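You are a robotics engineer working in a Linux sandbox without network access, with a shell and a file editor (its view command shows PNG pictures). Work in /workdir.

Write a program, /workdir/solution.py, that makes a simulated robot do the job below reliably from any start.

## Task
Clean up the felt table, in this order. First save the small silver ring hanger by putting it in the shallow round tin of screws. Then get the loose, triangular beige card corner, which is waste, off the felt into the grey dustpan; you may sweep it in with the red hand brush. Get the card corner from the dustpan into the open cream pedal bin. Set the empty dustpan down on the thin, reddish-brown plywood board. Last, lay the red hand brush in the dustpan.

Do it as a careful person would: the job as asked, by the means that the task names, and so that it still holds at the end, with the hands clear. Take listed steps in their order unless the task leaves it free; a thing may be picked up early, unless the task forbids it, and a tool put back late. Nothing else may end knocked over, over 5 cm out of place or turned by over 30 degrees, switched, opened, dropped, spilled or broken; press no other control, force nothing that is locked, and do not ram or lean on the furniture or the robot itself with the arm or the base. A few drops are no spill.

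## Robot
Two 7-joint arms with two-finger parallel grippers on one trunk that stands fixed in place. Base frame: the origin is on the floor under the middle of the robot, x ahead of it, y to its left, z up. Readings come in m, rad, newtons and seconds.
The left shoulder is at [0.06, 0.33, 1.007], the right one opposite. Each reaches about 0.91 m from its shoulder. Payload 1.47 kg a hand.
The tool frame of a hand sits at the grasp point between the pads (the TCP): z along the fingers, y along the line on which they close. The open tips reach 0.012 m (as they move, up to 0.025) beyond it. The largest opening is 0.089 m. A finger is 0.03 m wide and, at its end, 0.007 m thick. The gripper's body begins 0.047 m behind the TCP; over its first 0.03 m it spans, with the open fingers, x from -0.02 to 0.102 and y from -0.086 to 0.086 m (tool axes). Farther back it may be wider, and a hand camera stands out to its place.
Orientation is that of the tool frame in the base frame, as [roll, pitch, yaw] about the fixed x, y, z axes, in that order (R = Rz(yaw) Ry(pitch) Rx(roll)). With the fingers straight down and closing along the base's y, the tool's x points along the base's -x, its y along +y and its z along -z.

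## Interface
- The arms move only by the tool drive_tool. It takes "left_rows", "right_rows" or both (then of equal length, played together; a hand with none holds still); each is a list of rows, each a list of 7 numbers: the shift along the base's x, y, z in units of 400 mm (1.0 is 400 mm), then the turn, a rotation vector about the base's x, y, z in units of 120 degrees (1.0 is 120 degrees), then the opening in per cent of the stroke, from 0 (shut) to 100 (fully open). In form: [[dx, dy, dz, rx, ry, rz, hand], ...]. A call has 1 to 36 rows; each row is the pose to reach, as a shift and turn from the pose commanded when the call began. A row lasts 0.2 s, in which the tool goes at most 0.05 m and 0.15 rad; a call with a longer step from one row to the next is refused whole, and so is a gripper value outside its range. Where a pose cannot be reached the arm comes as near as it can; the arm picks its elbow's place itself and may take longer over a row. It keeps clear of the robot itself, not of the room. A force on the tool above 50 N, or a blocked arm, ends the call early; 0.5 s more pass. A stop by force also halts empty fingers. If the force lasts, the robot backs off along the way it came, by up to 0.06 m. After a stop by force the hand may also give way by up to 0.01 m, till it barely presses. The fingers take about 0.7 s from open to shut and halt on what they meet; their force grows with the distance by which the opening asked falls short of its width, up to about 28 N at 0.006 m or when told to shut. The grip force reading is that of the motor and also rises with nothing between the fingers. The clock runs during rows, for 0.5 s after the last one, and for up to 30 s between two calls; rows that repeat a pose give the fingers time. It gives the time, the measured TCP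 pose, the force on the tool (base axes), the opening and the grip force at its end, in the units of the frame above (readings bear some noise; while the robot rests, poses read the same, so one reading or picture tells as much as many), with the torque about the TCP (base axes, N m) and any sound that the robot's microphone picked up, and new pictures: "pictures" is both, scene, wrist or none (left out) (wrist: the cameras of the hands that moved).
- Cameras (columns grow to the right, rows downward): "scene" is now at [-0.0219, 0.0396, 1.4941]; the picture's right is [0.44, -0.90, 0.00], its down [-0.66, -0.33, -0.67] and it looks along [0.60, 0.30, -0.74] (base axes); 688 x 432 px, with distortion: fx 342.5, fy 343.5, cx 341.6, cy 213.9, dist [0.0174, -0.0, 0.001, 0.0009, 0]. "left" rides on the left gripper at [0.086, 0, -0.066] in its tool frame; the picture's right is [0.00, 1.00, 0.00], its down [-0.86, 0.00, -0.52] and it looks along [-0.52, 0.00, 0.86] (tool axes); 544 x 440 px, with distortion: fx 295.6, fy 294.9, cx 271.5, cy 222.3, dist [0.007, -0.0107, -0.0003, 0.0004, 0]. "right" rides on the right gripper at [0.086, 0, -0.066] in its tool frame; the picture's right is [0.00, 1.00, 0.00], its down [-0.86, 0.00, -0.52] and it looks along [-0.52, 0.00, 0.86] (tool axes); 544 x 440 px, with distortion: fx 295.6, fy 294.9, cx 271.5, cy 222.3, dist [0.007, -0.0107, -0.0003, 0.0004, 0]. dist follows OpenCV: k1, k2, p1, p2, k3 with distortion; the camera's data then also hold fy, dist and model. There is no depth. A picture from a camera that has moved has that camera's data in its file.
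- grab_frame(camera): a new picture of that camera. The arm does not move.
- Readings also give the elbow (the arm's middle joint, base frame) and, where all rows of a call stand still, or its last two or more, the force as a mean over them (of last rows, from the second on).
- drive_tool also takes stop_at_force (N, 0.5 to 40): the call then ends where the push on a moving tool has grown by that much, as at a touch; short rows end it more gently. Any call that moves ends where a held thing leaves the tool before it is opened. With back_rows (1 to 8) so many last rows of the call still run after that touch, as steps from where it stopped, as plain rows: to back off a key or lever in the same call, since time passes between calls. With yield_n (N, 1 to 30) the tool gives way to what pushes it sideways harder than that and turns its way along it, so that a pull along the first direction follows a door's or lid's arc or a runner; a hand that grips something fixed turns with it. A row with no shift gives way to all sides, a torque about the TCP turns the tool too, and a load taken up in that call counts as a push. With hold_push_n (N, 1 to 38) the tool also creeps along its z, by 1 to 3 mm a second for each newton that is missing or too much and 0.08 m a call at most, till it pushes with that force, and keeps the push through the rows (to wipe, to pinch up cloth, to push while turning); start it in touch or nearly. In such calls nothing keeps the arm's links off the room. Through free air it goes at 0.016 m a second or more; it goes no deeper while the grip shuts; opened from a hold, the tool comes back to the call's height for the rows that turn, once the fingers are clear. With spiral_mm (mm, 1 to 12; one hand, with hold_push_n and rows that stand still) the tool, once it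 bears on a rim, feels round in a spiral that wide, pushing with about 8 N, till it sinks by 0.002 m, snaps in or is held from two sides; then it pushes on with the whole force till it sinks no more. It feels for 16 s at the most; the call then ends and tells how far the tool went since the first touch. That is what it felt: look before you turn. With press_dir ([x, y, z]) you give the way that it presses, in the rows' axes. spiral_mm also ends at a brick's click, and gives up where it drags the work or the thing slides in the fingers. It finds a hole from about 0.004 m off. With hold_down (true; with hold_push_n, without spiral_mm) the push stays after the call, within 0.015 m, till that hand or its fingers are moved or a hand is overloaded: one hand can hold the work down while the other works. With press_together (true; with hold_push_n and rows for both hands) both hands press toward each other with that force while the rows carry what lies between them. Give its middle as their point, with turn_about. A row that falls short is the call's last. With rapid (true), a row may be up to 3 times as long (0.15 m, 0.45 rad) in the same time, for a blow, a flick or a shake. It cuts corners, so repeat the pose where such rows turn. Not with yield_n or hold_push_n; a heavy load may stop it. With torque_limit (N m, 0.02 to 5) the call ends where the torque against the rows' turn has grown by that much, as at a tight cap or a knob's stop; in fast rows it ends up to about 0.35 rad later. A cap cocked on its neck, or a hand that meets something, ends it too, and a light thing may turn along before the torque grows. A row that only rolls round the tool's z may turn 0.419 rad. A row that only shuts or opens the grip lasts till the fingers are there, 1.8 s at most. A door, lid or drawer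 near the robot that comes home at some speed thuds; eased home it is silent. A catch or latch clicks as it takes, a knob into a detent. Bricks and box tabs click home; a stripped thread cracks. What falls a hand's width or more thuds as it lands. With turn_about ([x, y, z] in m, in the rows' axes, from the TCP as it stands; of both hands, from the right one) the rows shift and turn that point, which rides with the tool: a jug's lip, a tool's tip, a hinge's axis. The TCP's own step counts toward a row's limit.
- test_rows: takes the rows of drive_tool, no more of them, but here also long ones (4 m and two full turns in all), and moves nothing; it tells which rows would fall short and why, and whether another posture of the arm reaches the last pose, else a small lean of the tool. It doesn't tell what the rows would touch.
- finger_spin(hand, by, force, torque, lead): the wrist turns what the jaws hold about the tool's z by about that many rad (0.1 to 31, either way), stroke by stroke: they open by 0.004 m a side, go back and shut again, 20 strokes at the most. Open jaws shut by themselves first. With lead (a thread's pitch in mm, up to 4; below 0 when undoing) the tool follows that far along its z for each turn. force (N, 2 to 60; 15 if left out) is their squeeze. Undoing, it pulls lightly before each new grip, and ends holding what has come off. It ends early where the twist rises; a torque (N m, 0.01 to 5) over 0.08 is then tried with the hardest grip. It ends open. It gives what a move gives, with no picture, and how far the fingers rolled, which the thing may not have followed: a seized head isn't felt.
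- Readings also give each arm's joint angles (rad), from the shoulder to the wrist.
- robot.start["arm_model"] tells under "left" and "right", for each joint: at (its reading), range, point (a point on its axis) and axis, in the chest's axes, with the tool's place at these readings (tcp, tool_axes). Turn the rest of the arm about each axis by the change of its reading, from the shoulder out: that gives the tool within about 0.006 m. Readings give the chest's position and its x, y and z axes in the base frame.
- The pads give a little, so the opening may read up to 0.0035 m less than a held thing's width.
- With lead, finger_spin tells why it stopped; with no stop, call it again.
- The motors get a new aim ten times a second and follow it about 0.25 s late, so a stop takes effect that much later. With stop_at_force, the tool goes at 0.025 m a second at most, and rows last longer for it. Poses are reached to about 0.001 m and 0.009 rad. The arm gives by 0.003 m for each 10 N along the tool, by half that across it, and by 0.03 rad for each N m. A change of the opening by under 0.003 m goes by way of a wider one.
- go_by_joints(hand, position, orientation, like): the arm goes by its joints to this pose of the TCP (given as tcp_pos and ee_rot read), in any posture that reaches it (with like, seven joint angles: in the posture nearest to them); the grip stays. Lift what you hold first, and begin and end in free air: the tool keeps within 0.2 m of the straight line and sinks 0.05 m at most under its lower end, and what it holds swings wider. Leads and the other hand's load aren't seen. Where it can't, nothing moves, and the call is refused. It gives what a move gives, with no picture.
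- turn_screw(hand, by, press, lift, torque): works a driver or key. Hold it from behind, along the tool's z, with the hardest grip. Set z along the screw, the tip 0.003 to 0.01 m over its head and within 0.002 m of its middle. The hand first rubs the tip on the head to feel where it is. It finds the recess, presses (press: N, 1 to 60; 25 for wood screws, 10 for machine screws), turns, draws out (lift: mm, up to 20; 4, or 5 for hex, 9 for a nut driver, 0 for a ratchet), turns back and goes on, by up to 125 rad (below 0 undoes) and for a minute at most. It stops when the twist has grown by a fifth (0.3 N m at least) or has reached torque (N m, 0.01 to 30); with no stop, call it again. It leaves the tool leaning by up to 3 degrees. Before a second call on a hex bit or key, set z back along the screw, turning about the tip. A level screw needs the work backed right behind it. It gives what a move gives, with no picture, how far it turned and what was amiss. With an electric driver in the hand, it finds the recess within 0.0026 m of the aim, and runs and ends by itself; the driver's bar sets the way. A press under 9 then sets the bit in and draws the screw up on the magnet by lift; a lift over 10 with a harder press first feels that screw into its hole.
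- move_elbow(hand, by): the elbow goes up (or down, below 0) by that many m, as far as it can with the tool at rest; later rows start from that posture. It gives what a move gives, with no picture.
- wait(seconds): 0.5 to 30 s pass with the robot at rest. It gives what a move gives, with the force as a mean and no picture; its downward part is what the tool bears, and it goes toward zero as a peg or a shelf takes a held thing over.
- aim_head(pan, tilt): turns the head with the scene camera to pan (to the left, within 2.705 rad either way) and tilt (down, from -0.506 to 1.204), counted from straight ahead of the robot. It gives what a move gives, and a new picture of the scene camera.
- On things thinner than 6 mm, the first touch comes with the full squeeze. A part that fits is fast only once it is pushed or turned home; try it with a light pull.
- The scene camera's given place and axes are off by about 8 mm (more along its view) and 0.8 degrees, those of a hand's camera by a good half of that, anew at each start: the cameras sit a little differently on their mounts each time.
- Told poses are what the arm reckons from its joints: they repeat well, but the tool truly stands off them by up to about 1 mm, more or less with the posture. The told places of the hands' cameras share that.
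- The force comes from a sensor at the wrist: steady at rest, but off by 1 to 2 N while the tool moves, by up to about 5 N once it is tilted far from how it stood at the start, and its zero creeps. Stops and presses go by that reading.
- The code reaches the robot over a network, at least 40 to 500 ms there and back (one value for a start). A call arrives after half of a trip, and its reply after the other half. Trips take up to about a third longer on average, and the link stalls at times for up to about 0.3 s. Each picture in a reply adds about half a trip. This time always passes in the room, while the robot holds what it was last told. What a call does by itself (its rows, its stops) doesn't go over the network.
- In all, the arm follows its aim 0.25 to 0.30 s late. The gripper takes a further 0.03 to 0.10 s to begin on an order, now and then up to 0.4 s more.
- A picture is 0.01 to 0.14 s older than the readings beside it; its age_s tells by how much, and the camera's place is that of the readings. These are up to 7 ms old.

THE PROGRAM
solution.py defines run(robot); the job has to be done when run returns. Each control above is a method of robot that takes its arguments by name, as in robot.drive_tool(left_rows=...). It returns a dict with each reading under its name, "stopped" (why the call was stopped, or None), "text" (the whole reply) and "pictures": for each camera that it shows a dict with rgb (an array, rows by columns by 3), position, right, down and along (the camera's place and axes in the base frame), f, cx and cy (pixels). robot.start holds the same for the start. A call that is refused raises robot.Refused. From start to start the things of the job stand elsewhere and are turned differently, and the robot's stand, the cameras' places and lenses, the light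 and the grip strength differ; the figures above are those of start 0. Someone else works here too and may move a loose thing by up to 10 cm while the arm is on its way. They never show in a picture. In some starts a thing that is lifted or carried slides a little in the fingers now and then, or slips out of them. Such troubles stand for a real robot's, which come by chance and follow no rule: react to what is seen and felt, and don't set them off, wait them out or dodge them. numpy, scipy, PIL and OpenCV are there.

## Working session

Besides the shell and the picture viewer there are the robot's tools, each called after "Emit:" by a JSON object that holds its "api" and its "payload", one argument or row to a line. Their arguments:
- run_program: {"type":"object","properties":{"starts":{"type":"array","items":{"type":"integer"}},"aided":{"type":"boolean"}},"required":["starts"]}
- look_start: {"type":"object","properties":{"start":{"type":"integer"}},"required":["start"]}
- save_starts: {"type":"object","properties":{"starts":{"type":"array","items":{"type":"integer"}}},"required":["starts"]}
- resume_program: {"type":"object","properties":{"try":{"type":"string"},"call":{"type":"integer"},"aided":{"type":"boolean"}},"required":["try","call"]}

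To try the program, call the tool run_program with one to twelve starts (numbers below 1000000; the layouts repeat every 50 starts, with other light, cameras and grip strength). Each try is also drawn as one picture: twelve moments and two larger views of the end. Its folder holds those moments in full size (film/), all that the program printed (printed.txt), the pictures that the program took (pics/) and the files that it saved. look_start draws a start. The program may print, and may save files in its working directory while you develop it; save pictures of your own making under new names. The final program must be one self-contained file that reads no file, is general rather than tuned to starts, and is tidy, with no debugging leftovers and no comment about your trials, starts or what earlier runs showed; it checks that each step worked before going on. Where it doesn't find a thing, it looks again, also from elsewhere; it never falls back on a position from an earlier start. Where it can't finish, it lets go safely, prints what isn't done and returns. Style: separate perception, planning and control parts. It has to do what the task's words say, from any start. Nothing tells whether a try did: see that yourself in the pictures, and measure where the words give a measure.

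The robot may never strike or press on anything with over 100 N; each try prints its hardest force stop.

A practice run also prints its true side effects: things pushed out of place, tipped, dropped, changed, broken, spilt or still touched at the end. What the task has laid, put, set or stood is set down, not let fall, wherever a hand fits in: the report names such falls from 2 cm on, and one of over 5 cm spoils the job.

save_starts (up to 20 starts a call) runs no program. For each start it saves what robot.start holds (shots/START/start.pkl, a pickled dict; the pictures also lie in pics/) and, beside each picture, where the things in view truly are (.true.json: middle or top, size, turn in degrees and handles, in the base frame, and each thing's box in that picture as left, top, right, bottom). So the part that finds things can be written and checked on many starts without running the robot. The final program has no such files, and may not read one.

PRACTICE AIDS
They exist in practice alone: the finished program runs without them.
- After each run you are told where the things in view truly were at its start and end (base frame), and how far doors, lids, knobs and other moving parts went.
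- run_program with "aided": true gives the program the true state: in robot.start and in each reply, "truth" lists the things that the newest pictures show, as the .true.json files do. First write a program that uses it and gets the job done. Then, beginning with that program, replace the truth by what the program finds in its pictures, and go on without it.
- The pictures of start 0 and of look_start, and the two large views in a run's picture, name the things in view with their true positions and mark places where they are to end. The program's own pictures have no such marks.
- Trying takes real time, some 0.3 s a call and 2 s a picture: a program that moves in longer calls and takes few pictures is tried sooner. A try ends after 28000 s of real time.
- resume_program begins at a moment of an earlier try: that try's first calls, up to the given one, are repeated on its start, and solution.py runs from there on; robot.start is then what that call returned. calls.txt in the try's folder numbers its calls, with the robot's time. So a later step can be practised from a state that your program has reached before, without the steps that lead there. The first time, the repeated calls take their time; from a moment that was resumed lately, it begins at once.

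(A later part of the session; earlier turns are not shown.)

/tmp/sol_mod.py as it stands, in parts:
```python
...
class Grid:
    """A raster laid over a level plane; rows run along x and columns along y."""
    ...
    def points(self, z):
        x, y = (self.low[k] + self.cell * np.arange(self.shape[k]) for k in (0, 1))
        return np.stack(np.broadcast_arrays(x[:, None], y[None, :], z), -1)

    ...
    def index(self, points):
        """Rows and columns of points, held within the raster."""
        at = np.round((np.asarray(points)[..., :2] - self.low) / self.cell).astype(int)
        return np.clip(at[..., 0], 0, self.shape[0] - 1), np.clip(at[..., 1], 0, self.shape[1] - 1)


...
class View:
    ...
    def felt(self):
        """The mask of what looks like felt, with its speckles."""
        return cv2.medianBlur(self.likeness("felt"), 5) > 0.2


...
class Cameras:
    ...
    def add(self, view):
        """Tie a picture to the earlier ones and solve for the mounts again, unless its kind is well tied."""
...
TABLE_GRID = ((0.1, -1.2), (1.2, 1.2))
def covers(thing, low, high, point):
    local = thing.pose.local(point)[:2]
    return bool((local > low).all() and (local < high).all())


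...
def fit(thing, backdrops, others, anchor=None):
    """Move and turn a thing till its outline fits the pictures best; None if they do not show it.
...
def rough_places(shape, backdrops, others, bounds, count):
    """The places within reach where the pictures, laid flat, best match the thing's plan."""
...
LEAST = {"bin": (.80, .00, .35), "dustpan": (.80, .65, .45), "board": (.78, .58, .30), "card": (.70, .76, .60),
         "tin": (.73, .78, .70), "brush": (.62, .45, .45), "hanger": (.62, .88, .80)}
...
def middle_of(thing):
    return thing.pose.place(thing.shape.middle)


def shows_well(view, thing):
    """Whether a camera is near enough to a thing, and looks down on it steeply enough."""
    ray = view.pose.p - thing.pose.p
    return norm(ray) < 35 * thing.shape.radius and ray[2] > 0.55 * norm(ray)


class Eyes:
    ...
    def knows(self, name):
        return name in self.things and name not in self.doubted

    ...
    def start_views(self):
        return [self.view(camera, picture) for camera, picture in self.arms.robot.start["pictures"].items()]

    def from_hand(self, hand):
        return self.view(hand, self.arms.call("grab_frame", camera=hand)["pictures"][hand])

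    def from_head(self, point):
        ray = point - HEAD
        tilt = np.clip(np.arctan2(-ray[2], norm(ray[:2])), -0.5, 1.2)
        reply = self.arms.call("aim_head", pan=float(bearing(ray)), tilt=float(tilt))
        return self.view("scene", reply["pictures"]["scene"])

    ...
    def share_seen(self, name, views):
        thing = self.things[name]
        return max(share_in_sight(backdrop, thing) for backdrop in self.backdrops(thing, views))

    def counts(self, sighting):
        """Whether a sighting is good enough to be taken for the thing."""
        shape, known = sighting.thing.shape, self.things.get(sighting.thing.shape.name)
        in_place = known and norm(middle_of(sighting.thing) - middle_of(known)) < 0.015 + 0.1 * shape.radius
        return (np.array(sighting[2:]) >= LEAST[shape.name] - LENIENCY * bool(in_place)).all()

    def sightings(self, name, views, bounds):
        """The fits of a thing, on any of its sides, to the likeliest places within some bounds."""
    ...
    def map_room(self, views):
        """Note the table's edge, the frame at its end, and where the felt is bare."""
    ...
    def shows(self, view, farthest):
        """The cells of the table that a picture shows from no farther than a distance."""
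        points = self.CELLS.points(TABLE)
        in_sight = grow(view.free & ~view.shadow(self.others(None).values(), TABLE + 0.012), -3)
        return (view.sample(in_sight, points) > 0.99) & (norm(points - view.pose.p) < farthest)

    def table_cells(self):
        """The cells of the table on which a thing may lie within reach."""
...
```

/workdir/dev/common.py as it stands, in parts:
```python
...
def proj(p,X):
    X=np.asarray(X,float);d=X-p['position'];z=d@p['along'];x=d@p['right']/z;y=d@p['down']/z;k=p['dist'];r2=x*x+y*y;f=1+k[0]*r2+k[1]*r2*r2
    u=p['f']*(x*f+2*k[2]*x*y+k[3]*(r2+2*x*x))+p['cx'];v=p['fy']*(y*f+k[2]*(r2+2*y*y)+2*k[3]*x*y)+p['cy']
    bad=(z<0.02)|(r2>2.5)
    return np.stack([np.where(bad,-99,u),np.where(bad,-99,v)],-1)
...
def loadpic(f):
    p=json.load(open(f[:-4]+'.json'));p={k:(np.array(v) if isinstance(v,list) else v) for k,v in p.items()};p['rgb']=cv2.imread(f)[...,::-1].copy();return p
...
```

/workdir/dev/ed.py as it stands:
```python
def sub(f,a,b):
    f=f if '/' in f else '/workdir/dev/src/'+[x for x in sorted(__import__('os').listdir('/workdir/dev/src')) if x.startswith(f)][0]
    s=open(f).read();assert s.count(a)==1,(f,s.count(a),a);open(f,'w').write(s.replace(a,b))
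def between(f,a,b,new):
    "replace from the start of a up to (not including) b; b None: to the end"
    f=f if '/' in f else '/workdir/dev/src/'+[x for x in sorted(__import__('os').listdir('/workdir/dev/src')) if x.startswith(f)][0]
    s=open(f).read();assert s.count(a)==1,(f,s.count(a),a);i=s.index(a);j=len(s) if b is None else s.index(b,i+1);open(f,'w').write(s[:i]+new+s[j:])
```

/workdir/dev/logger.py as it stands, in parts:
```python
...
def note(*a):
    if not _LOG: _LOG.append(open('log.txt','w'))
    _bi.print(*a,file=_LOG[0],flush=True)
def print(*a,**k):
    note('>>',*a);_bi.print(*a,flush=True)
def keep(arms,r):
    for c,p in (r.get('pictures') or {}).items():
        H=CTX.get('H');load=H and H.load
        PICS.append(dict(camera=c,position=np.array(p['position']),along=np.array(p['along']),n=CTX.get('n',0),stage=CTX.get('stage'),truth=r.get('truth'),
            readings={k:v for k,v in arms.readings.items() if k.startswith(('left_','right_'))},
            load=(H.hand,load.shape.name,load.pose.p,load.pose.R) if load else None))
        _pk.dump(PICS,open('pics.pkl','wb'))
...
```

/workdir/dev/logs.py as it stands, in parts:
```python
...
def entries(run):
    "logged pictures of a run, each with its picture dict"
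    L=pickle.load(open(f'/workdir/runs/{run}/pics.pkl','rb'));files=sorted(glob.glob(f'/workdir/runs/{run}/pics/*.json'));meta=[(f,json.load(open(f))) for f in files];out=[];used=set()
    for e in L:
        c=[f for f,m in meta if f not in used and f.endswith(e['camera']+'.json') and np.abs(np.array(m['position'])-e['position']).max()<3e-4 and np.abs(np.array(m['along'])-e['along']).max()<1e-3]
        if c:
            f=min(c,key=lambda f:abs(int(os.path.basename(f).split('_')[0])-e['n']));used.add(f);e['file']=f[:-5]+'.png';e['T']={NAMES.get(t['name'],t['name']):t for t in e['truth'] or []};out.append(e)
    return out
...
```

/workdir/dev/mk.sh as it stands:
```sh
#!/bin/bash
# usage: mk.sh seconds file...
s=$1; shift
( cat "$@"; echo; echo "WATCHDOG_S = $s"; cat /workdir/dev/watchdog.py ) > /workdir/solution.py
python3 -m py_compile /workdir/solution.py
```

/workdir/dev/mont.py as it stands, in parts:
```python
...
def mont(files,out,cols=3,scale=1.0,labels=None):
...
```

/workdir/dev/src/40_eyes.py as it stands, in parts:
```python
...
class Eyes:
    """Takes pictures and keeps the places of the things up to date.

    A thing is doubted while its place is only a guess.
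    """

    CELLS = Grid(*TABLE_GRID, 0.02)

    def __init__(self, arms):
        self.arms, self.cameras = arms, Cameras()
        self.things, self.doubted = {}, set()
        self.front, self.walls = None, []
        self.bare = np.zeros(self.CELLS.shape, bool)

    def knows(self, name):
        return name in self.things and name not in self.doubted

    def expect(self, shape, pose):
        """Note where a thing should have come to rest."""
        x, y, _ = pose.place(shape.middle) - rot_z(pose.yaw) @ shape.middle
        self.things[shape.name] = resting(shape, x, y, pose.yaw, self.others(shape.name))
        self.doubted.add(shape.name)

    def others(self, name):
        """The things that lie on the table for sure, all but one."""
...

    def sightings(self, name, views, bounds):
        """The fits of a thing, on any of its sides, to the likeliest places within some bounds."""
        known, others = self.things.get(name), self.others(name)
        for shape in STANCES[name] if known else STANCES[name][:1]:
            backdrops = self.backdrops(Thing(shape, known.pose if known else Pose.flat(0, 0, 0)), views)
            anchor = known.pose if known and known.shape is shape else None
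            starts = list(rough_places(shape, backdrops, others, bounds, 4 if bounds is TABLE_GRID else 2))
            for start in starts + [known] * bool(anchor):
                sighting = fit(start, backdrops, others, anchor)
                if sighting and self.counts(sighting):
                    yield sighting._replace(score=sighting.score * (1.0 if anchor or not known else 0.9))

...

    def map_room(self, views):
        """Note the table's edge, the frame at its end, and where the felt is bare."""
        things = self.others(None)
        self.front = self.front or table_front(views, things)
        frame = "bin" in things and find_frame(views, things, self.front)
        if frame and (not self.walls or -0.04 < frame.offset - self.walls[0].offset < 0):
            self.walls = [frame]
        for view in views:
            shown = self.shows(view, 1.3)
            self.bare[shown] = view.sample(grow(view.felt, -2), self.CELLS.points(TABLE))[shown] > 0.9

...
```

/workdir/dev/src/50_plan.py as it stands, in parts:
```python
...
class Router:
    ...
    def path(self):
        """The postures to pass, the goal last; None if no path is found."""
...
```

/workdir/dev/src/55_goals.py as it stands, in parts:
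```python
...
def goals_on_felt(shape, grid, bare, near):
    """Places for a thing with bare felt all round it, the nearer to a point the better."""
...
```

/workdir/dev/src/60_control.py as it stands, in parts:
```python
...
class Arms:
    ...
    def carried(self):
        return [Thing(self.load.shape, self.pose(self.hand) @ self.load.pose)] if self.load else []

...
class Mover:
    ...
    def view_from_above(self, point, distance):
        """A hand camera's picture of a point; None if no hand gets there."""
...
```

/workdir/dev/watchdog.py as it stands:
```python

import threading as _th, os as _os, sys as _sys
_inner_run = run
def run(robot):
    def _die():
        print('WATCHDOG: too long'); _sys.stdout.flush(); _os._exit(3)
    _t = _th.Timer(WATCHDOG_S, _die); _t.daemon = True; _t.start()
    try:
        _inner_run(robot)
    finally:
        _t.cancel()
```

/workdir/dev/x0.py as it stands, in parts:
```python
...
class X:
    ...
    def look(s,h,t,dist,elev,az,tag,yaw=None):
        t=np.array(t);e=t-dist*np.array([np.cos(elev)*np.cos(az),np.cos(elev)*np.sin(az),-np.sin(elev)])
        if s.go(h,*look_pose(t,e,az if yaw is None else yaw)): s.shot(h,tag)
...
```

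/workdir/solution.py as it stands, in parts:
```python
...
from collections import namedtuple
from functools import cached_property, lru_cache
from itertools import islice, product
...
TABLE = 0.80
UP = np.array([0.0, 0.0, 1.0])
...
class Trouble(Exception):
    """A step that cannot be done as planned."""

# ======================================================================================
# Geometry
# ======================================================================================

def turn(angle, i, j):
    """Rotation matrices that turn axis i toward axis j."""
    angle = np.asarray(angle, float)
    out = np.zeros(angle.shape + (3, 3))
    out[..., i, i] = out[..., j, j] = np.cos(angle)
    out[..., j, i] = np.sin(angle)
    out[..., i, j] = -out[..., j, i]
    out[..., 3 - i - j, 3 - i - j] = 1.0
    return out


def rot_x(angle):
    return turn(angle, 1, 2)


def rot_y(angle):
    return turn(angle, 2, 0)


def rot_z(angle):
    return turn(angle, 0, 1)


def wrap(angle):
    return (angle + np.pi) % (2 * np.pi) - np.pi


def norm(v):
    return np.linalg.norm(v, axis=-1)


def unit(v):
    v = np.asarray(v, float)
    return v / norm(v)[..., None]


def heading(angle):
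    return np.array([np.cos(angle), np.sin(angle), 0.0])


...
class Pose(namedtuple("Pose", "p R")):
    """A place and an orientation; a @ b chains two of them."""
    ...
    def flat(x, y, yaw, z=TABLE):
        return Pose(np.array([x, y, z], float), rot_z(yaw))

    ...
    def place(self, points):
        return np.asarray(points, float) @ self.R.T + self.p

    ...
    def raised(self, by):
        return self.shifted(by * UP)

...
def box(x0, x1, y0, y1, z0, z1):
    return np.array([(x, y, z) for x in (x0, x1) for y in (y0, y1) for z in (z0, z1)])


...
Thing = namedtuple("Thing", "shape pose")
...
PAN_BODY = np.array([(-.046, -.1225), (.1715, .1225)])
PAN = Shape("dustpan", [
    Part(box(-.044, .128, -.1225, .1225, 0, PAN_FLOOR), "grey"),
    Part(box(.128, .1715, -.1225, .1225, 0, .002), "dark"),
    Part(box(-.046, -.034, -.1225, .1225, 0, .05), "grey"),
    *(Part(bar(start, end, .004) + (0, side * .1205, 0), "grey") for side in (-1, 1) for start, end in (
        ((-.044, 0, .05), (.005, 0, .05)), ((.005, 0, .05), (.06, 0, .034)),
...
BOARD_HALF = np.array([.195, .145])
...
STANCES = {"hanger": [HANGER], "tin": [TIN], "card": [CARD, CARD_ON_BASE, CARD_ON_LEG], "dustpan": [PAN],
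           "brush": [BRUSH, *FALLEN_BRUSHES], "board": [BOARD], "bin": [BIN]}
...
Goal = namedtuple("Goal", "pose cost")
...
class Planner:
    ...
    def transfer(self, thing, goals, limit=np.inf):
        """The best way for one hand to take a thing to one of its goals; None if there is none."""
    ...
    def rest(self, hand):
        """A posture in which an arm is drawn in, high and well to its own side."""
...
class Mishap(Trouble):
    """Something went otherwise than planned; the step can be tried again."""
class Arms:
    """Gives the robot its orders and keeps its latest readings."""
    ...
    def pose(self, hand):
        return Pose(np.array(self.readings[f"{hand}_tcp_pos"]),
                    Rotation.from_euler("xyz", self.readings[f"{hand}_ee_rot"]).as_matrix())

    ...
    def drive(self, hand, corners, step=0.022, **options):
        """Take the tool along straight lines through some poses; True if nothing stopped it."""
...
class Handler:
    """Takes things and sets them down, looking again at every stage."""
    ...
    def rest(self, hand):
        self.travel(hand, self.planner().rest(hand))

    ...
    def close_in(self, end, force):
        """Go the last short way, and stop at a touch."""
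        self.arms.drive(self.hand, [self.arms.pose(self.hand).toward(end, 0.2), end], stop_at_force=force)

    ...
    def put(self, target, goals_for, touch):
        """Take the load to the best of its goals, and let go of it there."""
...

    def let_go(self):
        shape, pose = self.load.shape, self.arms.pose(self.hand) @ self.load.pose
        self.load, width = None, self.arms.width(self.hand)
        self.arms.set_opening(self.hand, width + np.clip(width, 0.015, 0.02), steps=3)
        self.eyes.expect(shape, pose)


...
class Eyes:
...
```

```bash
cd /workdir/dev; export OMP_NUM_THREADS=1; python3 - <<'E'
from ed import *
sub('40','''    A thing is doubted while its place is only a guess.
''','''    A thing is doubted while its place is only a guess; the doubt tells how far off that may be.
''')
sub('40','''    CELLS = Grid(*TABLE_GRID, 0.02)
''','''    CELLS = Grid(*TABLE_GRID, 0.02)
    NUDGE, ANYWHERE = 0.13, 3.0
''')
sub('40','self.things, self.doubted = {}, set()','self.things, self.doubted = {}, {}')
sub('40','''        self.doubted.add(shape.name)

''','''        self.doubted[shape.name] = self.NUDGE + 0.6 * max(0, pose.p[2] - TABLE)

    def whereabouts(self, name):
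        """A point on the table, and the distance from it within which the whole of a thing lies."""
        if name not in self.things:
            return np.array([0.6, 0.3, TABLE]), self.ANYWHERE
        thing = self.things[name]
        return np.append(middle_of(thing)[:2], TABLE), self.doubted.get(name, self.NUDGE) + thing.shape.radius

''')
between('40','    def sightings(','    def map_room','''    def sightings(self, name, views):
        """The fits of a thing, on any of its sides, to the likeliest places where it may be."""
        known, others = self.things.get(name), self.others(name)
        middle, reach = self.whereabouts(name)
        bounds = np.maximum(middle[:2] - reach, TABLE_GRID[0]), np.minimum(middle[:2] + reach, TABLE_GRID[1])
        for shape in STANCES[name] if known else STANCES[name][:1]:
            backdrops = self.backdrops(Thing(shape, known.pose if known else Pose.flat(0, 0, 0)), views)
            anchor = known.pose if known and known.shape is shape else None
            starts = list(rough_places(shape, backdrops, others, bounds, 4 if reach > 0.5 else 2))
            for start in starts + [known] * bool(anchor):
                sighting = fit(start, backdrops, others, anchor)
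                if sighting and self.counts(sighting):
                    yield sighting._replace(score=sighting.score * (1.0 if anchor or not known else 0.9))

    def find(self, name, views):
        """Look for a thing in some pictures; True if it is found."""
        best = max(self.sightings(name, views), key=lambda sighting: sighting.score, default=None)
        if best:
            self.things[name] = best.thing
            self.doubted.pop(name, None)
        return bool(best)

    def review(self, views, but=None):
        """Catch up with any thing that the pictures show to have moved."""
        for name, thing in self.others(but).items():
            good = [view for view in views if shows_well(view, thing)]
            if not good or self.share_seen(name, good) < max(0.6, LEAST[name][2]):
                continue
            sighting = fit(thing, self.backdrops(thing, good), self.others(name), thing.pose)
            if sighting and (np.array(sighting[2:]) >= LEAST[name]).all():
                self.things[name] = sighting.thing
            elif not (sighting and self.counts(sighting)) and not self.find(name, views):
                self.doubted[name] = self.NUDGE
        self.map_room(views)

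    def check(self, hand, name):
        """Measure a thing again from close by; False if it should be in sight but is not found."""
        views = [self.from_hand(hand)]
        if self.things[name].shape.radius > 0.2 and self.share_seen(name, views) < 0.6:
            views.append(self.from_head(middle_of(self.things[name])))
        if not self.find(name, views) and self.share_seen(name, views) > max(0.5, LEAST[name][2]):
            self.doubted.setdefault(name, self.NUDGE)
        self.review(views, but=name)
        return self.knows(name)

    def sees_inside(self, vessel, view):
        """Whether a picture shows the hanger in the tin, or the card in the bin."""
        thing = self.things[vessel]
        if vessel == "tin":
            return norm(view.pose.p - thing.pose.p) < 0.4 and hanger_in_tin(view, thing) > 0.41
        return card_in_bin(view, thing) > 6e-4

''')
open('/workdir/dev/src/70_job.py','w').write('''

# ======================================================================================
# The job
# ======================================================================================

# touch: the force at which the thing counts as set down; 0 where it is let go in a vessel.
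Step = namedtuple("Step", "name target goals touch words")
STEPS = [
    Step("hanger", "tin", goals_in_tin, 0, "put the hanger in the screw tin"),
    Step("card", "dustpan", card_goals_in_pan, 3, "get the card corner into the dustpan"),
    Step("card", "bin", goals_in_bin, 0, "get the card corner from the dustpan into the bin"),
    Step("dustpan", "board", goals_on_board, 6, "set the dustpan down on the board"),
    Step("brush", "dustpan", brush_goals_in_pan, 6, "lay the brush in the dustpan"),
]
VESSEL = {step.name: step.target for step in STEPS if not step.touch}


def lies_on(thing, base):
    """Whether the card or the brush's head lies in the dustpan, or the dustpan's body on the board."""
    foot = {"card": thing.shape.middle[None], "brush": thing.shape.parts[-1].points,
            "dustpan": box(*PAN_BODY.T.ravel(), 0, 0)}[thing.shape.name]
    low, high = PAN_BODY if base.shape is PAN else (-BOARD_HALF, BOARD_HALF)
    leeway = -0.015 if thing.shape.name == "card" else 0.015
    return all(covers(base, low - leeway, high + leeway, point) for point in thing.pose.place(foot))


class Job:
    """Always works on the first step whose result does not stand."""

    MISHAPS = 16
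    LOOKS = 14
    RELAY_ABOVE = 4.0

    def __init__(self, robot):
        self.arms = Arms(robot)
        self.eyes = Eyes(self.arms)
        self.handler = Handler(self.arms, self.eyes)
        self.taken_from = {}
        self.stowed, self.set_down = set(), set()

    def survey(self):
        """Find the things with the head alone, before an arm moves."""
        eyes = self.eyes
        views = eyes.start_views()
        for angle in (0.85, 0.2, -0.45):
            views.append(eyes.from_head(0.6 * heading(angle) + TABLE * UP))
        if not eyes.find("bin", views):
            raise Trouble("the bin is not in sight")
        views.append(eyes.from_head(middle_of(eyes.things.pop("bin"))))
        for name in LEAST:
            eyes.find(name, views)
        eyes.map_room(views)

    def may_be_stowed(self, name):
        if name not in VESSEL or name not in self.taken_from:
            return False
        middle, reach = self.eyes.whereabouts(name)
        return norm(self.eyes.things[VESSEL[name]].pose.p - middle) < reach

    def views_of(self, name):
        """Ever new pictures of where a thing may be, the likeliest places first."""
        eyes, cells = self.eyes, self.eyes.CELLS.points(TABLE)
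        middle, reach = eyes.whereabouts(name)
        radius = STANCES[name][0].radius
        if self.arms.hand:
            yield eyes.from_hand(self.arms.hand)
        yield eyes.from_head(middle)
        if self.arms.load and self.arms.load.shape.radius > 0.1:
            self.park()
        if self.may_be_stowed(name):
            vessel = eyes.things[VESSEL[name]]
            yield self.handler.view_from_above(vessel.pose.p + 0.02 * UP, 0.2 + vessel.shape.highs[0, 2])
        unseen = eyes.table_cells() & (norm(cells - middle) < reach - radius)
        for _ in range(self.LOOKS):
            if not unseen.any():
                return
            nearest = cells[unseen][norm(cells[unseen] - middle).argmin()]
            spot = cells[unseen & (norm(cells - nearest) < 0.14)].mean(0)
            unseen &= norm(cells - nearest) > 0.06
            view = self.handler.view_from_above(spot, np.clip(12 * radius, 0.26, 0.48))
            if view:
                yield view
                unseen &= ~eyes.shows(view, 25 * radius)

    def search(self, name):
        """Look for a thing about its last place; True if it is seen there or in its vessel."""
        views = []
        for view in filter(None, self.views_of(name)):
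            views = views[-1:] + [view]
            self.eyes.review([view])
            if self.eyes.find(name, views):
                return True
            if self.may_be_stowed(name) and self.eyes.sees_inside(VESSEL[name], view):
                self.stow(name)
                return True
        return False

    def stow(self, name):
        self.stowed.add(name)
        del self.eyes.things[name]

    def locate(self, name):
        if name in self.stowed or self.eyes.knows(name) or name in self.eyes.things and self.search(name):
            return
        if self.may_be_stowed(name):
            print(f"The {name} is nowhere on the table round the {VESSEL[name]}, so it is taken to be inside.")
            self.stow(name)
            return
        self.eyes.doubted[name] = self.eyes.ANYWHERE
        if not self.search(name):
            raise Trouble(f"the {name} is not to be found")

    def stands(self, step):
        """Whether the result of a step stands, as far as is known."""
        things, name = self.eyes.things, step.name
        if name in self.stowed or not step.touch or not {name, step.target} <= things.keys():
            return name in self.stowed
        if self.arms.load and self.arms.load.shape.name == name:
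            return name == "card" and lies_on(self.taken_from[name], things[step.target])
        return name in self.set_down | {"card"} and lies_on(things[name], things[step.target])

    def next_step(self):
        for step in STEPS:
            if not self.arms.load:
                self.locate(step.name)
            if not self.arms.load and step.name not in self.stowed:
                self.locate(step.target)
            if not self.stands(step):
                return step
        return None

    def spots_for(self, thing):
        return goals_on_felt(thing.shape, self.eyes.CELLS, self.eyes.bare & self.eyes.table_cells(), middle_of(thing))

    def take(self, plan):
        name = plan.shape.name
        try:
            self.handler.take(plan)
        finally:
            if self.arms.load or name in self.eyes.doubted:
                self.set_down.discard(name)
        self.taken_from[name] = self.eyes.things[name]

    def park(self):
        """Set the load down where it was taken, or else on bare felt."""
        name = self.arms.load.shape.name
        others = [goal._replace(cost=goal.cost + 1) for goal in self.spots_for(self.arms.carried()[0])]
        self.handler.put([Goal(self.taken_from[name].pose, 0), *others], 3)

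    def fetch(self, step):
        """Pick up the thing of a step; where no one grasp will do, first move it to a better place."""
        thing, planner = self.eyes.things[step.name], self.handler.planner()
        goals = step.goals(thing.shape, self.eyes.things[step.target])
        plan = planner.transfer(thing, goals)
        cost = plan.cost if plan else 3 * self.RELAY_ABOVE
        relay = cost > self.RELAY_ABOVE and step.target != "bin" and planner.relay(thing, goals, self.spots_for(thing), cost)
        if not (relay or plan):
            view = self.handler.view_from_above(middle_of(thing), 0.4)
            if view:
                self.eyes.review([view])
            raise Mishap(f"no hand can take the {step.name} to the {step.target}")
        self.take(relay or plan)
        if relay:
            self.handler.put([relay.goal], 3)

    def work_on(self, step):
        """Bring a step one move nearer to its end."""
        load = self.arms.load
        if not load:
            self.fetch(step)
        elif load.shape.name != step.name:
            self.park()
        elif not self.eyes.knows(step.target):
            self.locate(step.target)
        else:
            try:
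                self.handler.put(step.goals(load.shape, self.eyes.things[step.target]), step.touch, step.target)
                self.set_down.add(step.name)
            except OutOfReach:
                self.park()
                raise

    def stand_back(self):
        """Draw the working arm in, and take a last look."""
        with suppress(Mishap):
            self.handler.rest(self.arms.hand)
        self.eyes.review([self.eyes.from_head(self.eyes.things["board"].pose.p)])

    def do(self):
        self.survey()
        mishaps, checked = 0, False
        for _ in range(4 * self.MISHAPS):
            try:
                step = self.next_step()
                if step:
                    checked = False
                    self.work_on(step)
                elif checked:
                    return
                else:
                    self.stand_back()
                    checked = True
            except Mishap as mishap:
                print(f"Trying again: {mishap}.")
                mishaps += 1
                if mishaps > self.MISHAPS:
                    break
        raise Trouble("too much has gone wrong")

    def give_up(self):
        """Set down whatever is held, and tell what is left to do."""
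        for _ in range(3):
            with suppress(Mishap):
                if self.arms.load:
                    self.park()
        with suppress(Mishap):
            if self.arms.load:
                self.handler.put_straight_down()
        for step in STEPS:
            if not self.stands(step):
                print(f"Not done: {step.words}.")


def run(robot):
    job = Job(robot)
    try:
        job.do()
        print("The table is cleaned up.")
    except (Trouble, robot.Refused) as trouble:
        print(f"Stopping: {trouble}.")
        job.give_up()
''')
sub('00','from functools','from contextlib import suppress\nfrom functools')
sub('60','''    def let_go(self):''','''    def put_straight_down(self):
        """Lower the load till it touches whatever is beneath, and let go of it."""
        start = self.arms.pose(self.arms.hand)
        self.close_in(start.raised(TABLE - start.p[2]), 4)
        self.let_go()
        self.arms.drive(self.arms.hand, [start])

    def let_go(self):''')
sub('/workdir/dev/logger.py',"H=CTX.get('H');load=H and H.load","H=arms;load=H.load")
open('/workdir/dev/logger.py','a').write('''
def _wrap(cls,fn,pre=None,post=None):
    f=getattr(cls,fn)
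    def g(s,*a,**k):
        if pre: pre(s,*a,**k)
        t=_time.time();r=f(s,*a,**k)
        if post: post(s,r,_time.time()-t,*a,**k)
        return r
    setattr(cls,fn,g)
def _stage(*a): CTX['stage']=a if len(a)>1 else a[0];note('=====',*a)
def _err(th):
    n=th.shape.name
    if n not in LAST: return '%s(%.3f %.3f %.0f)'%(n,*th.pose.p[:2],np.degrees(th.pose.yaw))
    v=LAST[n];sym={'board':180,'tin':1e-6}.get(n,360);k=STANCES[n].index(th.shape)
    return '%s%s %.0f/%.0f'%(n,'*'*k,1000*norm(th.pose.p[:2]-v[:2]),(np.degrees(th.pose.yaw)-v[3]-(135 if n=='card' else 0)+sym/2)%sym-sym/2)
def _plan(p): return p and '%s c%.1f g%.1f x%.2f lean %.0f roll %.0f'%(p.hand,p.cost,p.goal.cost,p.grasp.pose.p[0],np.degrees(np.arccos(-p.grasp.pose.R[2,2])),np.degrees(np.arcsin(p.grasp.pose.R[2,1])))
CTX['stage']='survey'
_wrap(Job,'survey',None,lambda s,r,t:note('survey',[_err(x) for x in s.eyes.things.values()],s.eyes.walls,s.eyes.front))
_wrap(Job,'search',lambda s,n:_stage('look',n,None))
_wrap(Job,'stand_back',lambda s:_stage('end',None,None))
_wrap(Job,'stow',lambda s,n:note('stowed',n))
_wrap(Handler,'take',lambda s,p:_stage('take',p.shape.name,None))
_wrap(Handler,'put',lambda s,g,t,target=None:_stage('put',s.arms.load.shape.name,target))
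_wrap(Planner,'transfer',None,lambda s,r,t,*a:note('  transfer',_plan(r),'%.1fs'%t))
_wrap(Planner,'relay',None,lambda s,r,t,*a:print('relay',a[0].shape.name,'direct %.1f'%a[3],_plan(r),'%.0fs'%t))
_wrap(Planner,'vantage',None,lambda s,r,t,*a:note('  vantage',a[0],a[1],r and r[0],'%.1fs'%t))
_wrap(Router,'path',None,lambda s,r,t:(r is None or len(r)>1) and note('  route',r and len(r),s.margin,s.end_clearance,'%.1fs'%t))
_wrap(Eyes,'find',None,lambda s,r,t,n,v:note('  find',_err(s.things[n]) if r else n+' NO'))
_wrap(Eyes,'review',lambda s,*a,**k:CTX.update(d=set(s.doubted)),lambda s,r,t,*a,**k:set(s.doubted)-CTX['d'] and note('  DOUBT',set(s.doubted)-CTX['d']))
_hit=hanger_in_tin;_cib=card_in_bin
def hanger_in_tin(v,t): r=_hit(v,t);note('  in tin %.2f'%r);return r
def card_in_bin(v,t): r=_cib(v,t);note('  in bin %.0f'%(r*1e6));return r
''')
E
cat > /workdir/dev/build.sh <<'E'
#!/bin/bash
cd /workdir/dev; ./mk.sh ${1:-900} src/*.py logger.py
E
chmod +x build.sh; ./build.sh; python3 -m pyflakes /workdir/solution.py 2>&1 | head
```

```text
python3.13: No module named pyflakes
```

```bash
cd /workdir/dev; python3 - <<'E'
from ed import *
between('70','    def take(self, plan):','    def park','''    def take(self, plan):
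        name = plan.shape.name
        self.set_down.discard(name)
        self.handler.take(plan)
        self.taken_from[name] = self.eyes.things[name]

''')
E
./build.sh 900
```

```text
(no output)
```

Emit:
{"api": "run_program", "payload": {
  "starts": [1,3],
  "aided": true
}}

```text
start 1: the program ran to its end; ended at 222 s after 136 calls; force stops 0; side effects: none; picture: runs/017_start1/film.png
truly, at the start (base frame, m): picture hanger middle [0.489, 0.38, 0.807], turned 0.0 degrees; screw tin middle [0.467, 0.003, 0.807], turned -64.0 degrees; card corner middle [0.43, -0.116, 0.813], turned -42.0 degrees; dustpan middle [0.37, 0.288, 0.832], turned -90.0 degrees; pedal bin middle [0.332, 0.667, 0.972], turned -108.0 degrees; plywood backing board middle [0.7, 0.35, 0.802], turned -90.0 degrees; hand brush middle [0.822, 0.647, 0.839], turned -7.0 degrees
truly, at the end (base frame, m): screw tin middle [0.467, 0.003, 0.807], turned -64.0 degrees; dustpan middle [0.699, 0.352, 0.836], turned 90.0 degrees; pedal bin middle [0.332, 0.667, 0.972], turned -108.0 degrees; plywood backing board middle [0.7, 0.35, 0.802], turned -90.0 degrees; hand brush middle [0.686, 0.372, 0.846], turned 45.0 degrees; pedal bin lid middle [0.472, 0.62, 1.274], turned to 94.0 degrees (shut 0.0, open 94.0); pedal middle [0.19, 0.714, 0.839], turned to -0.0 degrees (shut 0.0, open 6.0)
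truly, parts that move: pedal bin lid turns from 0 (shut) to 94 (open) degrees: 94 at the start, 94 to 94 on the way, 94 at the end; stapler base turns from 170 (shut) to 0 (open) degrees: 0.2 at the start, 0.2 to 0.2 on the way, 0.2 at the end; stapler handle turns from 0 (shut) to 8 (open) degrees: -0 at the start, -0 to -0 on the way, -0 at the end; pedal turns from 0 (shut) to 6 (open) degrees: -0 at the start, -0 to -0 on the way, -0 at the end
The table is cleaned up.

start 3: the program ran to its end; ended at 253 s after 183 calls; force stops 0; side effects: none; picture: runs/017_start3/film.png
truly, at the start (base frame, m): picture hanger middle [0.489, 0.38, 0.807], turned 0.0 degrees; screw tin middle [0.533, 0.0, 0.807], turned 172.0 degrees; card corner middle [0.412, 0.019, 0.813], turned 85.0 degrees; dustpan middle [0.37, 0.288, 0.832], turned -90.0 degrees; pedal bin middle [0.325, 0.646, 0.972], turned -97.0 degrees; plywood backing board middle [0.857, 0.391, 0.802], turned 0.0 degrees; hand brush middle [0.901, 0.652, 0.839], turned -162.0 degrees
truly, at the end (base frame, m): picture hanger middle [0.741, 0.042, 0.803], turned -116.0 degrees; screw tin middle [0.533, 0.0, 0.807], turned 172.0 degrees; dustpan middle [0.841, 0.404, 0.836], turned -179.0 degrees; pedal bin middle [0.325, 0.646, 0.972], turned -97.0 degrees; plywood backing board middle [0.857, 0.391, 0.802], turned 0.0 degrees; hand brush middle [0.812, 0.365, 0.846], turned 121.0 degrees; pedal bin lid middle [0.472, 0.627, 1.274], turned to 94.0 degrees (shut 0.0, open 94.0); pedal middle [0.176, 0.665, 0.839], turned to -0.0 degrees (shut 0.0, open 6.0)
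truly, parts that move: pedal bin lid turns from 0 (shut) to 94 (open) degrees: 94 at the start, 94 to 94 on the way, 94 at the end; pedal turns from 0 (shut) to 6 (open) degrees: -0 at the start, -0 to -0 on the way, -0 at the end; stapler base turns from 170 (shut) to 0 (open) degrees: 0.2 at the start, 0.1 to 0.2 on the way, 0.1 at the end; stapler handle turns from 0 (shut) to 8 (open) degrees: -0 at the start, -0 to -0 on the way, -0 at the end
Trying again: the way down is not free.
Trying again: the hanger slipped out of the fingers.
Trying again: the hanger is not where it was.
The hanger is nowhere on the table round the tin, so it is taken to be inside.
Trying again: something has moved.
Trying again: something has moved.
Trying again: the brush slipped out of the fingers.
The table is cleaned up.
```

```bash
cd /workdir; sed -n 1,95p runs/017_start3/log.txt | cut -c1-230
```

```text
  1    1.7 aim_h 
  2    3.4 aim_h 
  3    5.1 aim_h 
  find bin 5/-0
  4    8.5 aim_h 
  find bin 5/0
  find dustpan 5/-0
  find board 4/0
  find card 1/-2
  find tin 5/-0
  find brush 7/0
  find hanger 4/0
survey ['bin 5/0', 'dustpan 5/-0', 'board 4/0', 'card 1/-2', 'tin 5/-0', 'brush 7/0', 'hanger 4/0'] [Wall(normal=array([ 0.009,  0.992, -0.13 ]), offset=np.float64(0.7459234279852537))] (array([ 1.   , -0.009,  0.   ]), np.float64
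  transfer left c0.4 g0.0 x0.00 lean 0 roll 0 0.1s
===== take hanger None
  5   17.3 go_by r p[ 0.285 -0.452  1.253] w0.0888 F[0.1 0.2 0.2] 
  6   18.5 go_by r p[ 0.211 -0.565  1.25 ] w0.0888 F[ 0.   0.3 -0.1] 
  7   19.7 drive l p[0.184 0.262 1.336] w0.0316 F[ 0.  -0.1 -0.2] 
  8   21.1 go_by l p[0.315 0.169 1.206] w0.0316 F[-0.1 -0.3  0. ] 
  9   22.4 go_by l p[0.398 0.157 1.047] w0.0316 F[-0.4 -1.3 -0.2] 
 10   23.7 go_by l p[0.456 0.237 0.933] w0.0316 F[ 0.4 -0.9  0.1] 
 11   25.1 go_by l p[0.495 0.378 0.942] w0.0316 F[ 0.1 -0.3  0. ] 
 12    0.0 grab_ left
  find hanger 2/0
 13   26.5 drive l p[0.491 0.379 0.941] w0.0316 F[ 0.3 -0.1  0.2] 
>> Trying again: the way down is not free.
  transfer left c0.5 g0.0 x0.01 lean 0 roll 0 0.1s
===== take hanger None
 14   27.4 drive l p[0.491 0.379 0.941] w0.0316 F[ 0.2 -0.2  0. ] 
 15   28.8 go_by l p[0.492 0.38  0.941] w0.0316 F[ 0.1 -0.2  0. ] 
 16   30.2 go_by l p[0.493 0.379 0.941] w0.0316 F[ 0.  -0.2  0. ] 
 17   31.5 go_by l p[0.493 0.38  0.941] w0.0316 F[-0.1  0.  -0.1] 
 18   32.9 go_by l p[0.494 0.38  0.941] w0.0316 F[ 0.1  0.  -0.2] 
 19   34.2 go_by l p[0.495 0.38  0.941] w0.0316 F[-0.1 -0.3  0. ] 
 20   35.6 go_by l p[0.496 0.38  0.941] w0.0316 F[ 0.1  0.  -0.1] 
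 21   37.0 go_by l p[0.497 0.38  0.941] w0.0316 F[ 0.1 -0.1  0. ] 
 22    0.0 grab_ left
  find hanger 0/0
 23   39.0 drive l p[0.499 0.381 0.866] w0.0316 F[0.  0.3 0.2] 
 24    0.0 grab_ left
  find hanger 0/0
 25   41.5 drive l p[0.5   0.38  0.828] w0.0316 F[ 0.  -0.1 -0.1] 
 26   43.4 drive l p[0.499 0.38  0.827] w0.0152 F[ 0.1 -0.2  0. ]  [hanger (0.49, 0.381, 0.807, -4.0, 5) rel[0.009 0.001 0.02 ]]
 27   45.2 drive l p[0.499 0.379 0.941] w0.0152 F[ 0.2  0.2 -0.1]  [hanger (0.49, 0.38, 0.922, -4.0, 5) rel[0.01  0.001 0.019]]
===== put hanger tin
 28   46.7 go_by l p[0.525 0.326 0.946] w0.0152 F[ 0.3  0.  -0.1]  [hanger (0.518, 0.332, 0.927, -39.0, 5) rel[0.01  0.001 0.019]]
 29   48.0 go_by l p[0.544 0.266 0.949] w0.0152 F[ 0.1  0.2 -0.1]  [hanger (0.541, 0.275, 0.929, -74.0, 5) rel[0.009 0.    0.02 ]]
 30   49.4 go_by l p[0.553 0.202 0.95 ] w0.0152 F[ 0.2 -0.4 -0.1]  [hanger (0.557, 0.212, 0.931, -111.0, 0) rel[0.01  0.001 0.02 ]]
 31   50.8 go_by l p[0.554 0.137 0.952] w0.0152 F[ 0.1 -0.1  0.1]  [hanger (0.562, 0.142, 0.932, -146.0, 0) rel[0.009 0.001 0.02 ]]
 32   52.5 go_by l p[0.546 0.069 0.952] w0.0000 F[-0.3 -0.1  0. ] STOP stopped (left hand): the held thing left the tool; the commanded pose is now the measured one [hanger (0.741, 0.042, 0.803, -116.0, 147) rel[0.191 0.046 0.149]
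>> Trying again: the hanger slipped out of the fingers.
===== look hanger None
 33    0.0 grab_ left
  find hanger NO
  in tin 0.31
 34   54.9 aim_h 
  find hanger 249/165
  transfer left c0.4 g0.0 x0.00 lean 0 roll 0 0.0s
===== take hanger None
 35   56.6 drive l p[0.546 0.069 0.952] w0.0320 F[0.1 0.  0.2] 
 36   57.9 go_by l p[0.558 0.004 0.943] w0.0320 F[ 0.2  0.1 -0.1] 
 37   59.3 go_by l p[ 0.563 -0.055  0.931] w0.0320 F[ 0.  -0.1  0.1] 
 38   60.6 go_by l p[ 0.566 -0.104  0.928] w0.0320 F[-0.2  0.1 -0.2] 
 39   62.0 go_by l p[ 0.572 -0.136  0.941] w0.0320 F[ 0.3 -1.3  0.2] 
 40    0.0 grab_ left
  find hanger NO
 41   63.2 drive l p[ 0.573 -0.136  0.942] w0.0320 F[-0.1 -0.3 -0.2] 
>> Trying again: the hanger is not where it was.
===== look hanger None
 42    0.0 grab_ left
  find hanger NO
 43   64.8 aim_h 
  find hanger NO
  vantage [ 0.538 -0.     0.82 ] 0.21400000000000002 left 0.1s
 44   66.5 drive l p[ 0.573 -0.136  0.942] w0.0888 F[ 0.  -0.1  0. ] 
 45   67.7 go_by l p[ 0.58  -0.05   0.929] w0.0888 F[ 0.1 -0.7 -0.2] 
 46   68.8 go_by l p[0.583 0.028 0.938] w0.0888 F[-0.2 -0.9 -0.5] 
 47    0.0 grab_ left
  find hanger NO
  in tin 0.36
  vantage [ 0.569 -0.138  0.8  ] 0.26 left 0.1s
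 48   70.5 drive l p[0.583 0.028 0.938] w0.0888 F[ 0.  -0.6 -0.1] 
 49   71.7 go_by l p[ 0.582 -0.038  0.95 ] w0.0888 F[-0.2 -0.8 -0.2] 
 50   72.9 go_by l p[ 0.571 -0.101  0.968] w0.0888 F[ 0.4 -0.3 -0.6] 
 51    0.0 grab_ left
  find hanger NO
  in tin 0.34
  vantage [ 0.54 -0.03  0.8 ] 0.26 left 0.1s
 52   74.6 drive l p[ 0.571 -0.101  0.968] w0.0888 F[-0.1 -0.5 -0.2] 
 53   76.1 go_by l p[0.556 0.021 0.964] w0.0888 F[ 0.1 -0.6 -0.3] 
 54    0.0 grab_ left
  find hanger NO
  in tin 0.36
>> The hanger is nowhere on the table round the tin, so it is taken to be inside.
stowed hanger
```

```bash
cd /workdir/dev; ls ../runs/017_start3/pics | grep png | tr '\n' ' '; cat mont.py logs.py; python3 - <<'E'
from common import *; from mont import mont
ims=[];L=[]
for f in ['033_left','034_scene','040_left','047_left']:
    p=loadpic('/workdir/runs/017_start3/pics/%s.png'%f);im=p['rgb'].copy()
    for X,c in (((.741,.042,.803),(0,255,0)),((.569,-.138,.803),(255,0,0))):
        u=proj(p,X);cv2.circle(im,tuple(int(a) for a in u),14,c,1)
    ims.append(im);L.append(f)
mont(ims,'/workdir/view/a.png',2,1.1,L)
E
```

```text
000_left.png 000_right.png 000_scene.png 001_scene.png 002_scene.png 003_scene.png 004_scene.png 014_left.png 026_left.png 029_left.png 040_left.png 041_scene.png 048_left.png 050_left.png 051_scene.png 055_left.png 060_left.png 064_left.png 074_left.png 076_left.png 084_left.png 086_left.png 087_scene.png 092_left.png 095_left.png 098_left.png 110_left.png 112_left.png 117_left.png 126_left.png 128_left.png 129_scene.png 138_left.png 139_scene.png 146_left.png 147_scene.png 149_left.png 150_scene.png 156_left.png 157_scene.png 159_left.png 160_scene.png 164_left.png 170_left.png 172_left.png 178_left.png 181_left.png 183_left.png 191_left.png 192_scene.png 194_left.png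 195_scene.png 199_left.png 208_scene.png import sys,glob
from PIL import Image,ImageDraw
def mont(files,out,cols=3,scale=1.0,labels=None):
    ims=[Image.open(f).convert('RGB') if isinstance(f,str) else Image.fromarray(f) for f in files]
    w=int(max(i.width for i in ims)*scale);h=int(max(i.height for i in ims)*scale)
    W=Image.new('RGB',(w*cols,h*((len(ims)+cols-1)//cols)))
    for k,i in enumerate(ims):
        i=i.resize((int(i.width*scale),int(i.height*scale)),Image.LANCZOS if scale<1 else Image.BICUBIC)
        l=labels[k] if labels else (files[k].split('/')[-1] if isinstance(files[k],str) else str(k))
        ImageDraw.Draw(i).text((3,3),str(l),fill=(255,255,0))
        W.paste(i,(w*(k%cols),h*(k//cols)))
    W.save(out)
if __name__=='__main__':
    mont(sys.argv[4:],sys.argv[1],int(sys.argv[2]),float(sys.argv[3]))
import sys,time; sys.path.insert(0,'/workdir/dev')
from common import *; from mont import mont
def entries(run):
    "logged pictures of a run, each with its picture dict"
    L=pickle.load(open(f'/workdir/runs/{run}/pics.pkl','rb'));files=sorted(glob.glob(f'/workdir/runs/{run}/pics/*.json'));meta=[(f,json.load(open(f))) for f in files];out=[];used=set()
    for e in L:
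        c=[f for f,m in meta if f not in used and f.endswith(e['camera']+'.json') and np.abs(np.array(m['position'])-e['position']).max()<3e-4 and np.abs(np.array(m['along'])-e['along']).max()<1e-3]
        if c:
            f=min(c,key=lambda f:abs(int(os.path.basename(f).split('_')[0])-e['n']));used.add(f);e['file']=f[:-5]+'.png';e['T']={NAMES.get(t['name'],t['name']):t for t in e['truth'] or []};out.append(e)
    return out
if __name__=='__main__':
    fs=[];lab=[]
    kind,name=sys.argv[1:3]
    for run in sys.argv[5:]:
        for e in entries(run):
            if e['stage'] and e['stage'][0] in kind.split(',') and e['stage'][1]==name: fs.append(e['file']);lab.append(run[9:]+' '+os.path.basename(e['file'])[:-4]+' '+e['stage'][0])
    mont(fs,'/workdir/view/a.png',int(sys.argv[3]),float(sys.argv[4]),lab);print(len(fs))Traceback (most recent call last):
  File "<stdin>", line 4, in <module>
  File "/workdir/dev/common.py", line 36, in loadpic
    p=json.load(open(f[:-4]+'.json'));p={k:(np.array(v) if isinstance(v,list) else v) for k,v in p.items()};p['rgb']=cv2.imread(f)[...,::-1].copy();return p
                ~~~~^^^^^^^^^^^^^^^^
FileNotFoundError: [Errno 2] No such file or directory: '/workdir/runs/017_start3/pics/033_left.json'
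```

View /workdir/view/a.png

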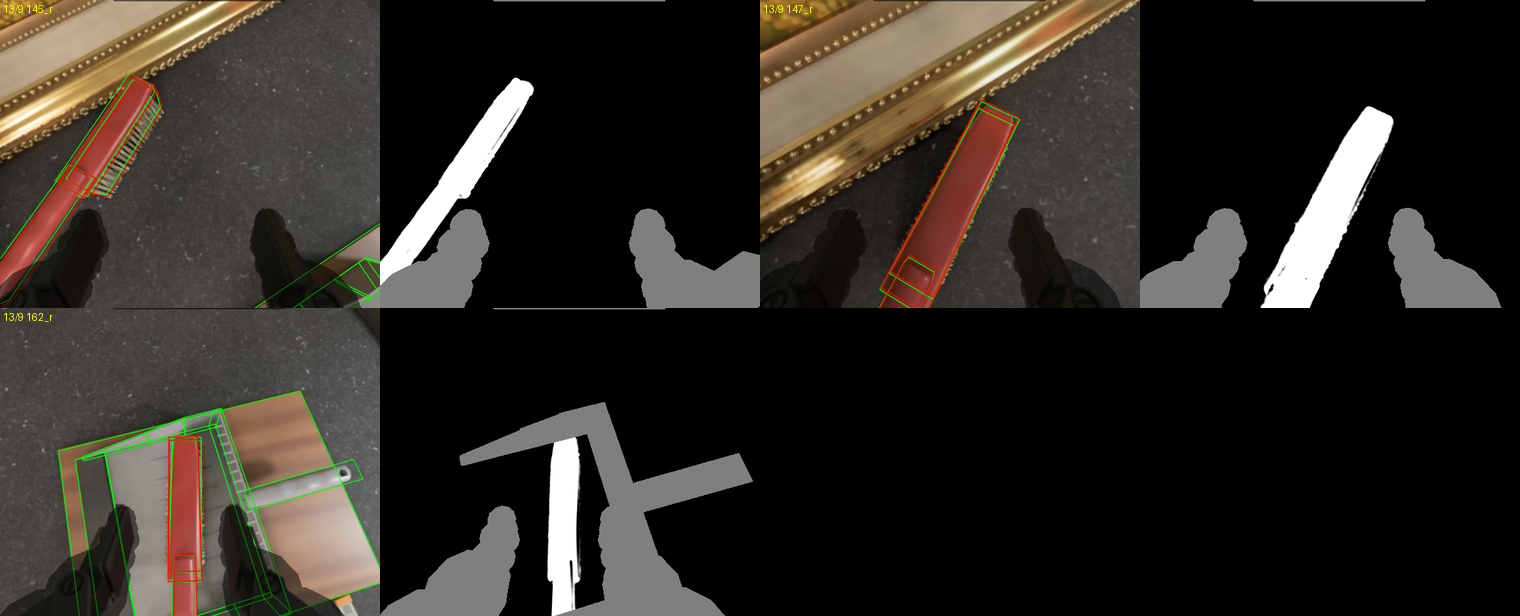

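```bash
cd /workdir/dev; cat > pv.py <<'E'
"pv.py RUN NAME cols scale n1 n2 ...: pictures by log number, with the true place of NAME ringed (last known truth at or after it)"
from logs import *
run,name,cols,scale,*ns=sys.argv[1:];es=entries(run);ims=[];L=[]
for n in ns:
    k=[i for i,e in enumerate(es) if e['n']==int(n)][0];e=es[k];p=loadpic(e['file']);im=np.clip(255*(p['rgb']/255.)**.8,0,255).astype(np.uint8)
    t=[x['T'][name] for x in es[k:]+es[k::-1] if name in x['T']]
    if t: u=proj(p,t[0]['centre']);cv2.circle(im,tuple(int(a) for a in u),int(.03*p['f']/np.linalg.norm(p['position']-t[0]['centre']))+5,(0,255,0),1)
    ims.append(im);L.append(n+' '+os.path.basename(e['file'])[:-4])
mont(ims,'/workdir/view/a.png',int(cols),float(scale),L)
E
python3 pv.py 017_start3 hanger 2 1.1 33 34 40 47
```

```text
(no output)
```

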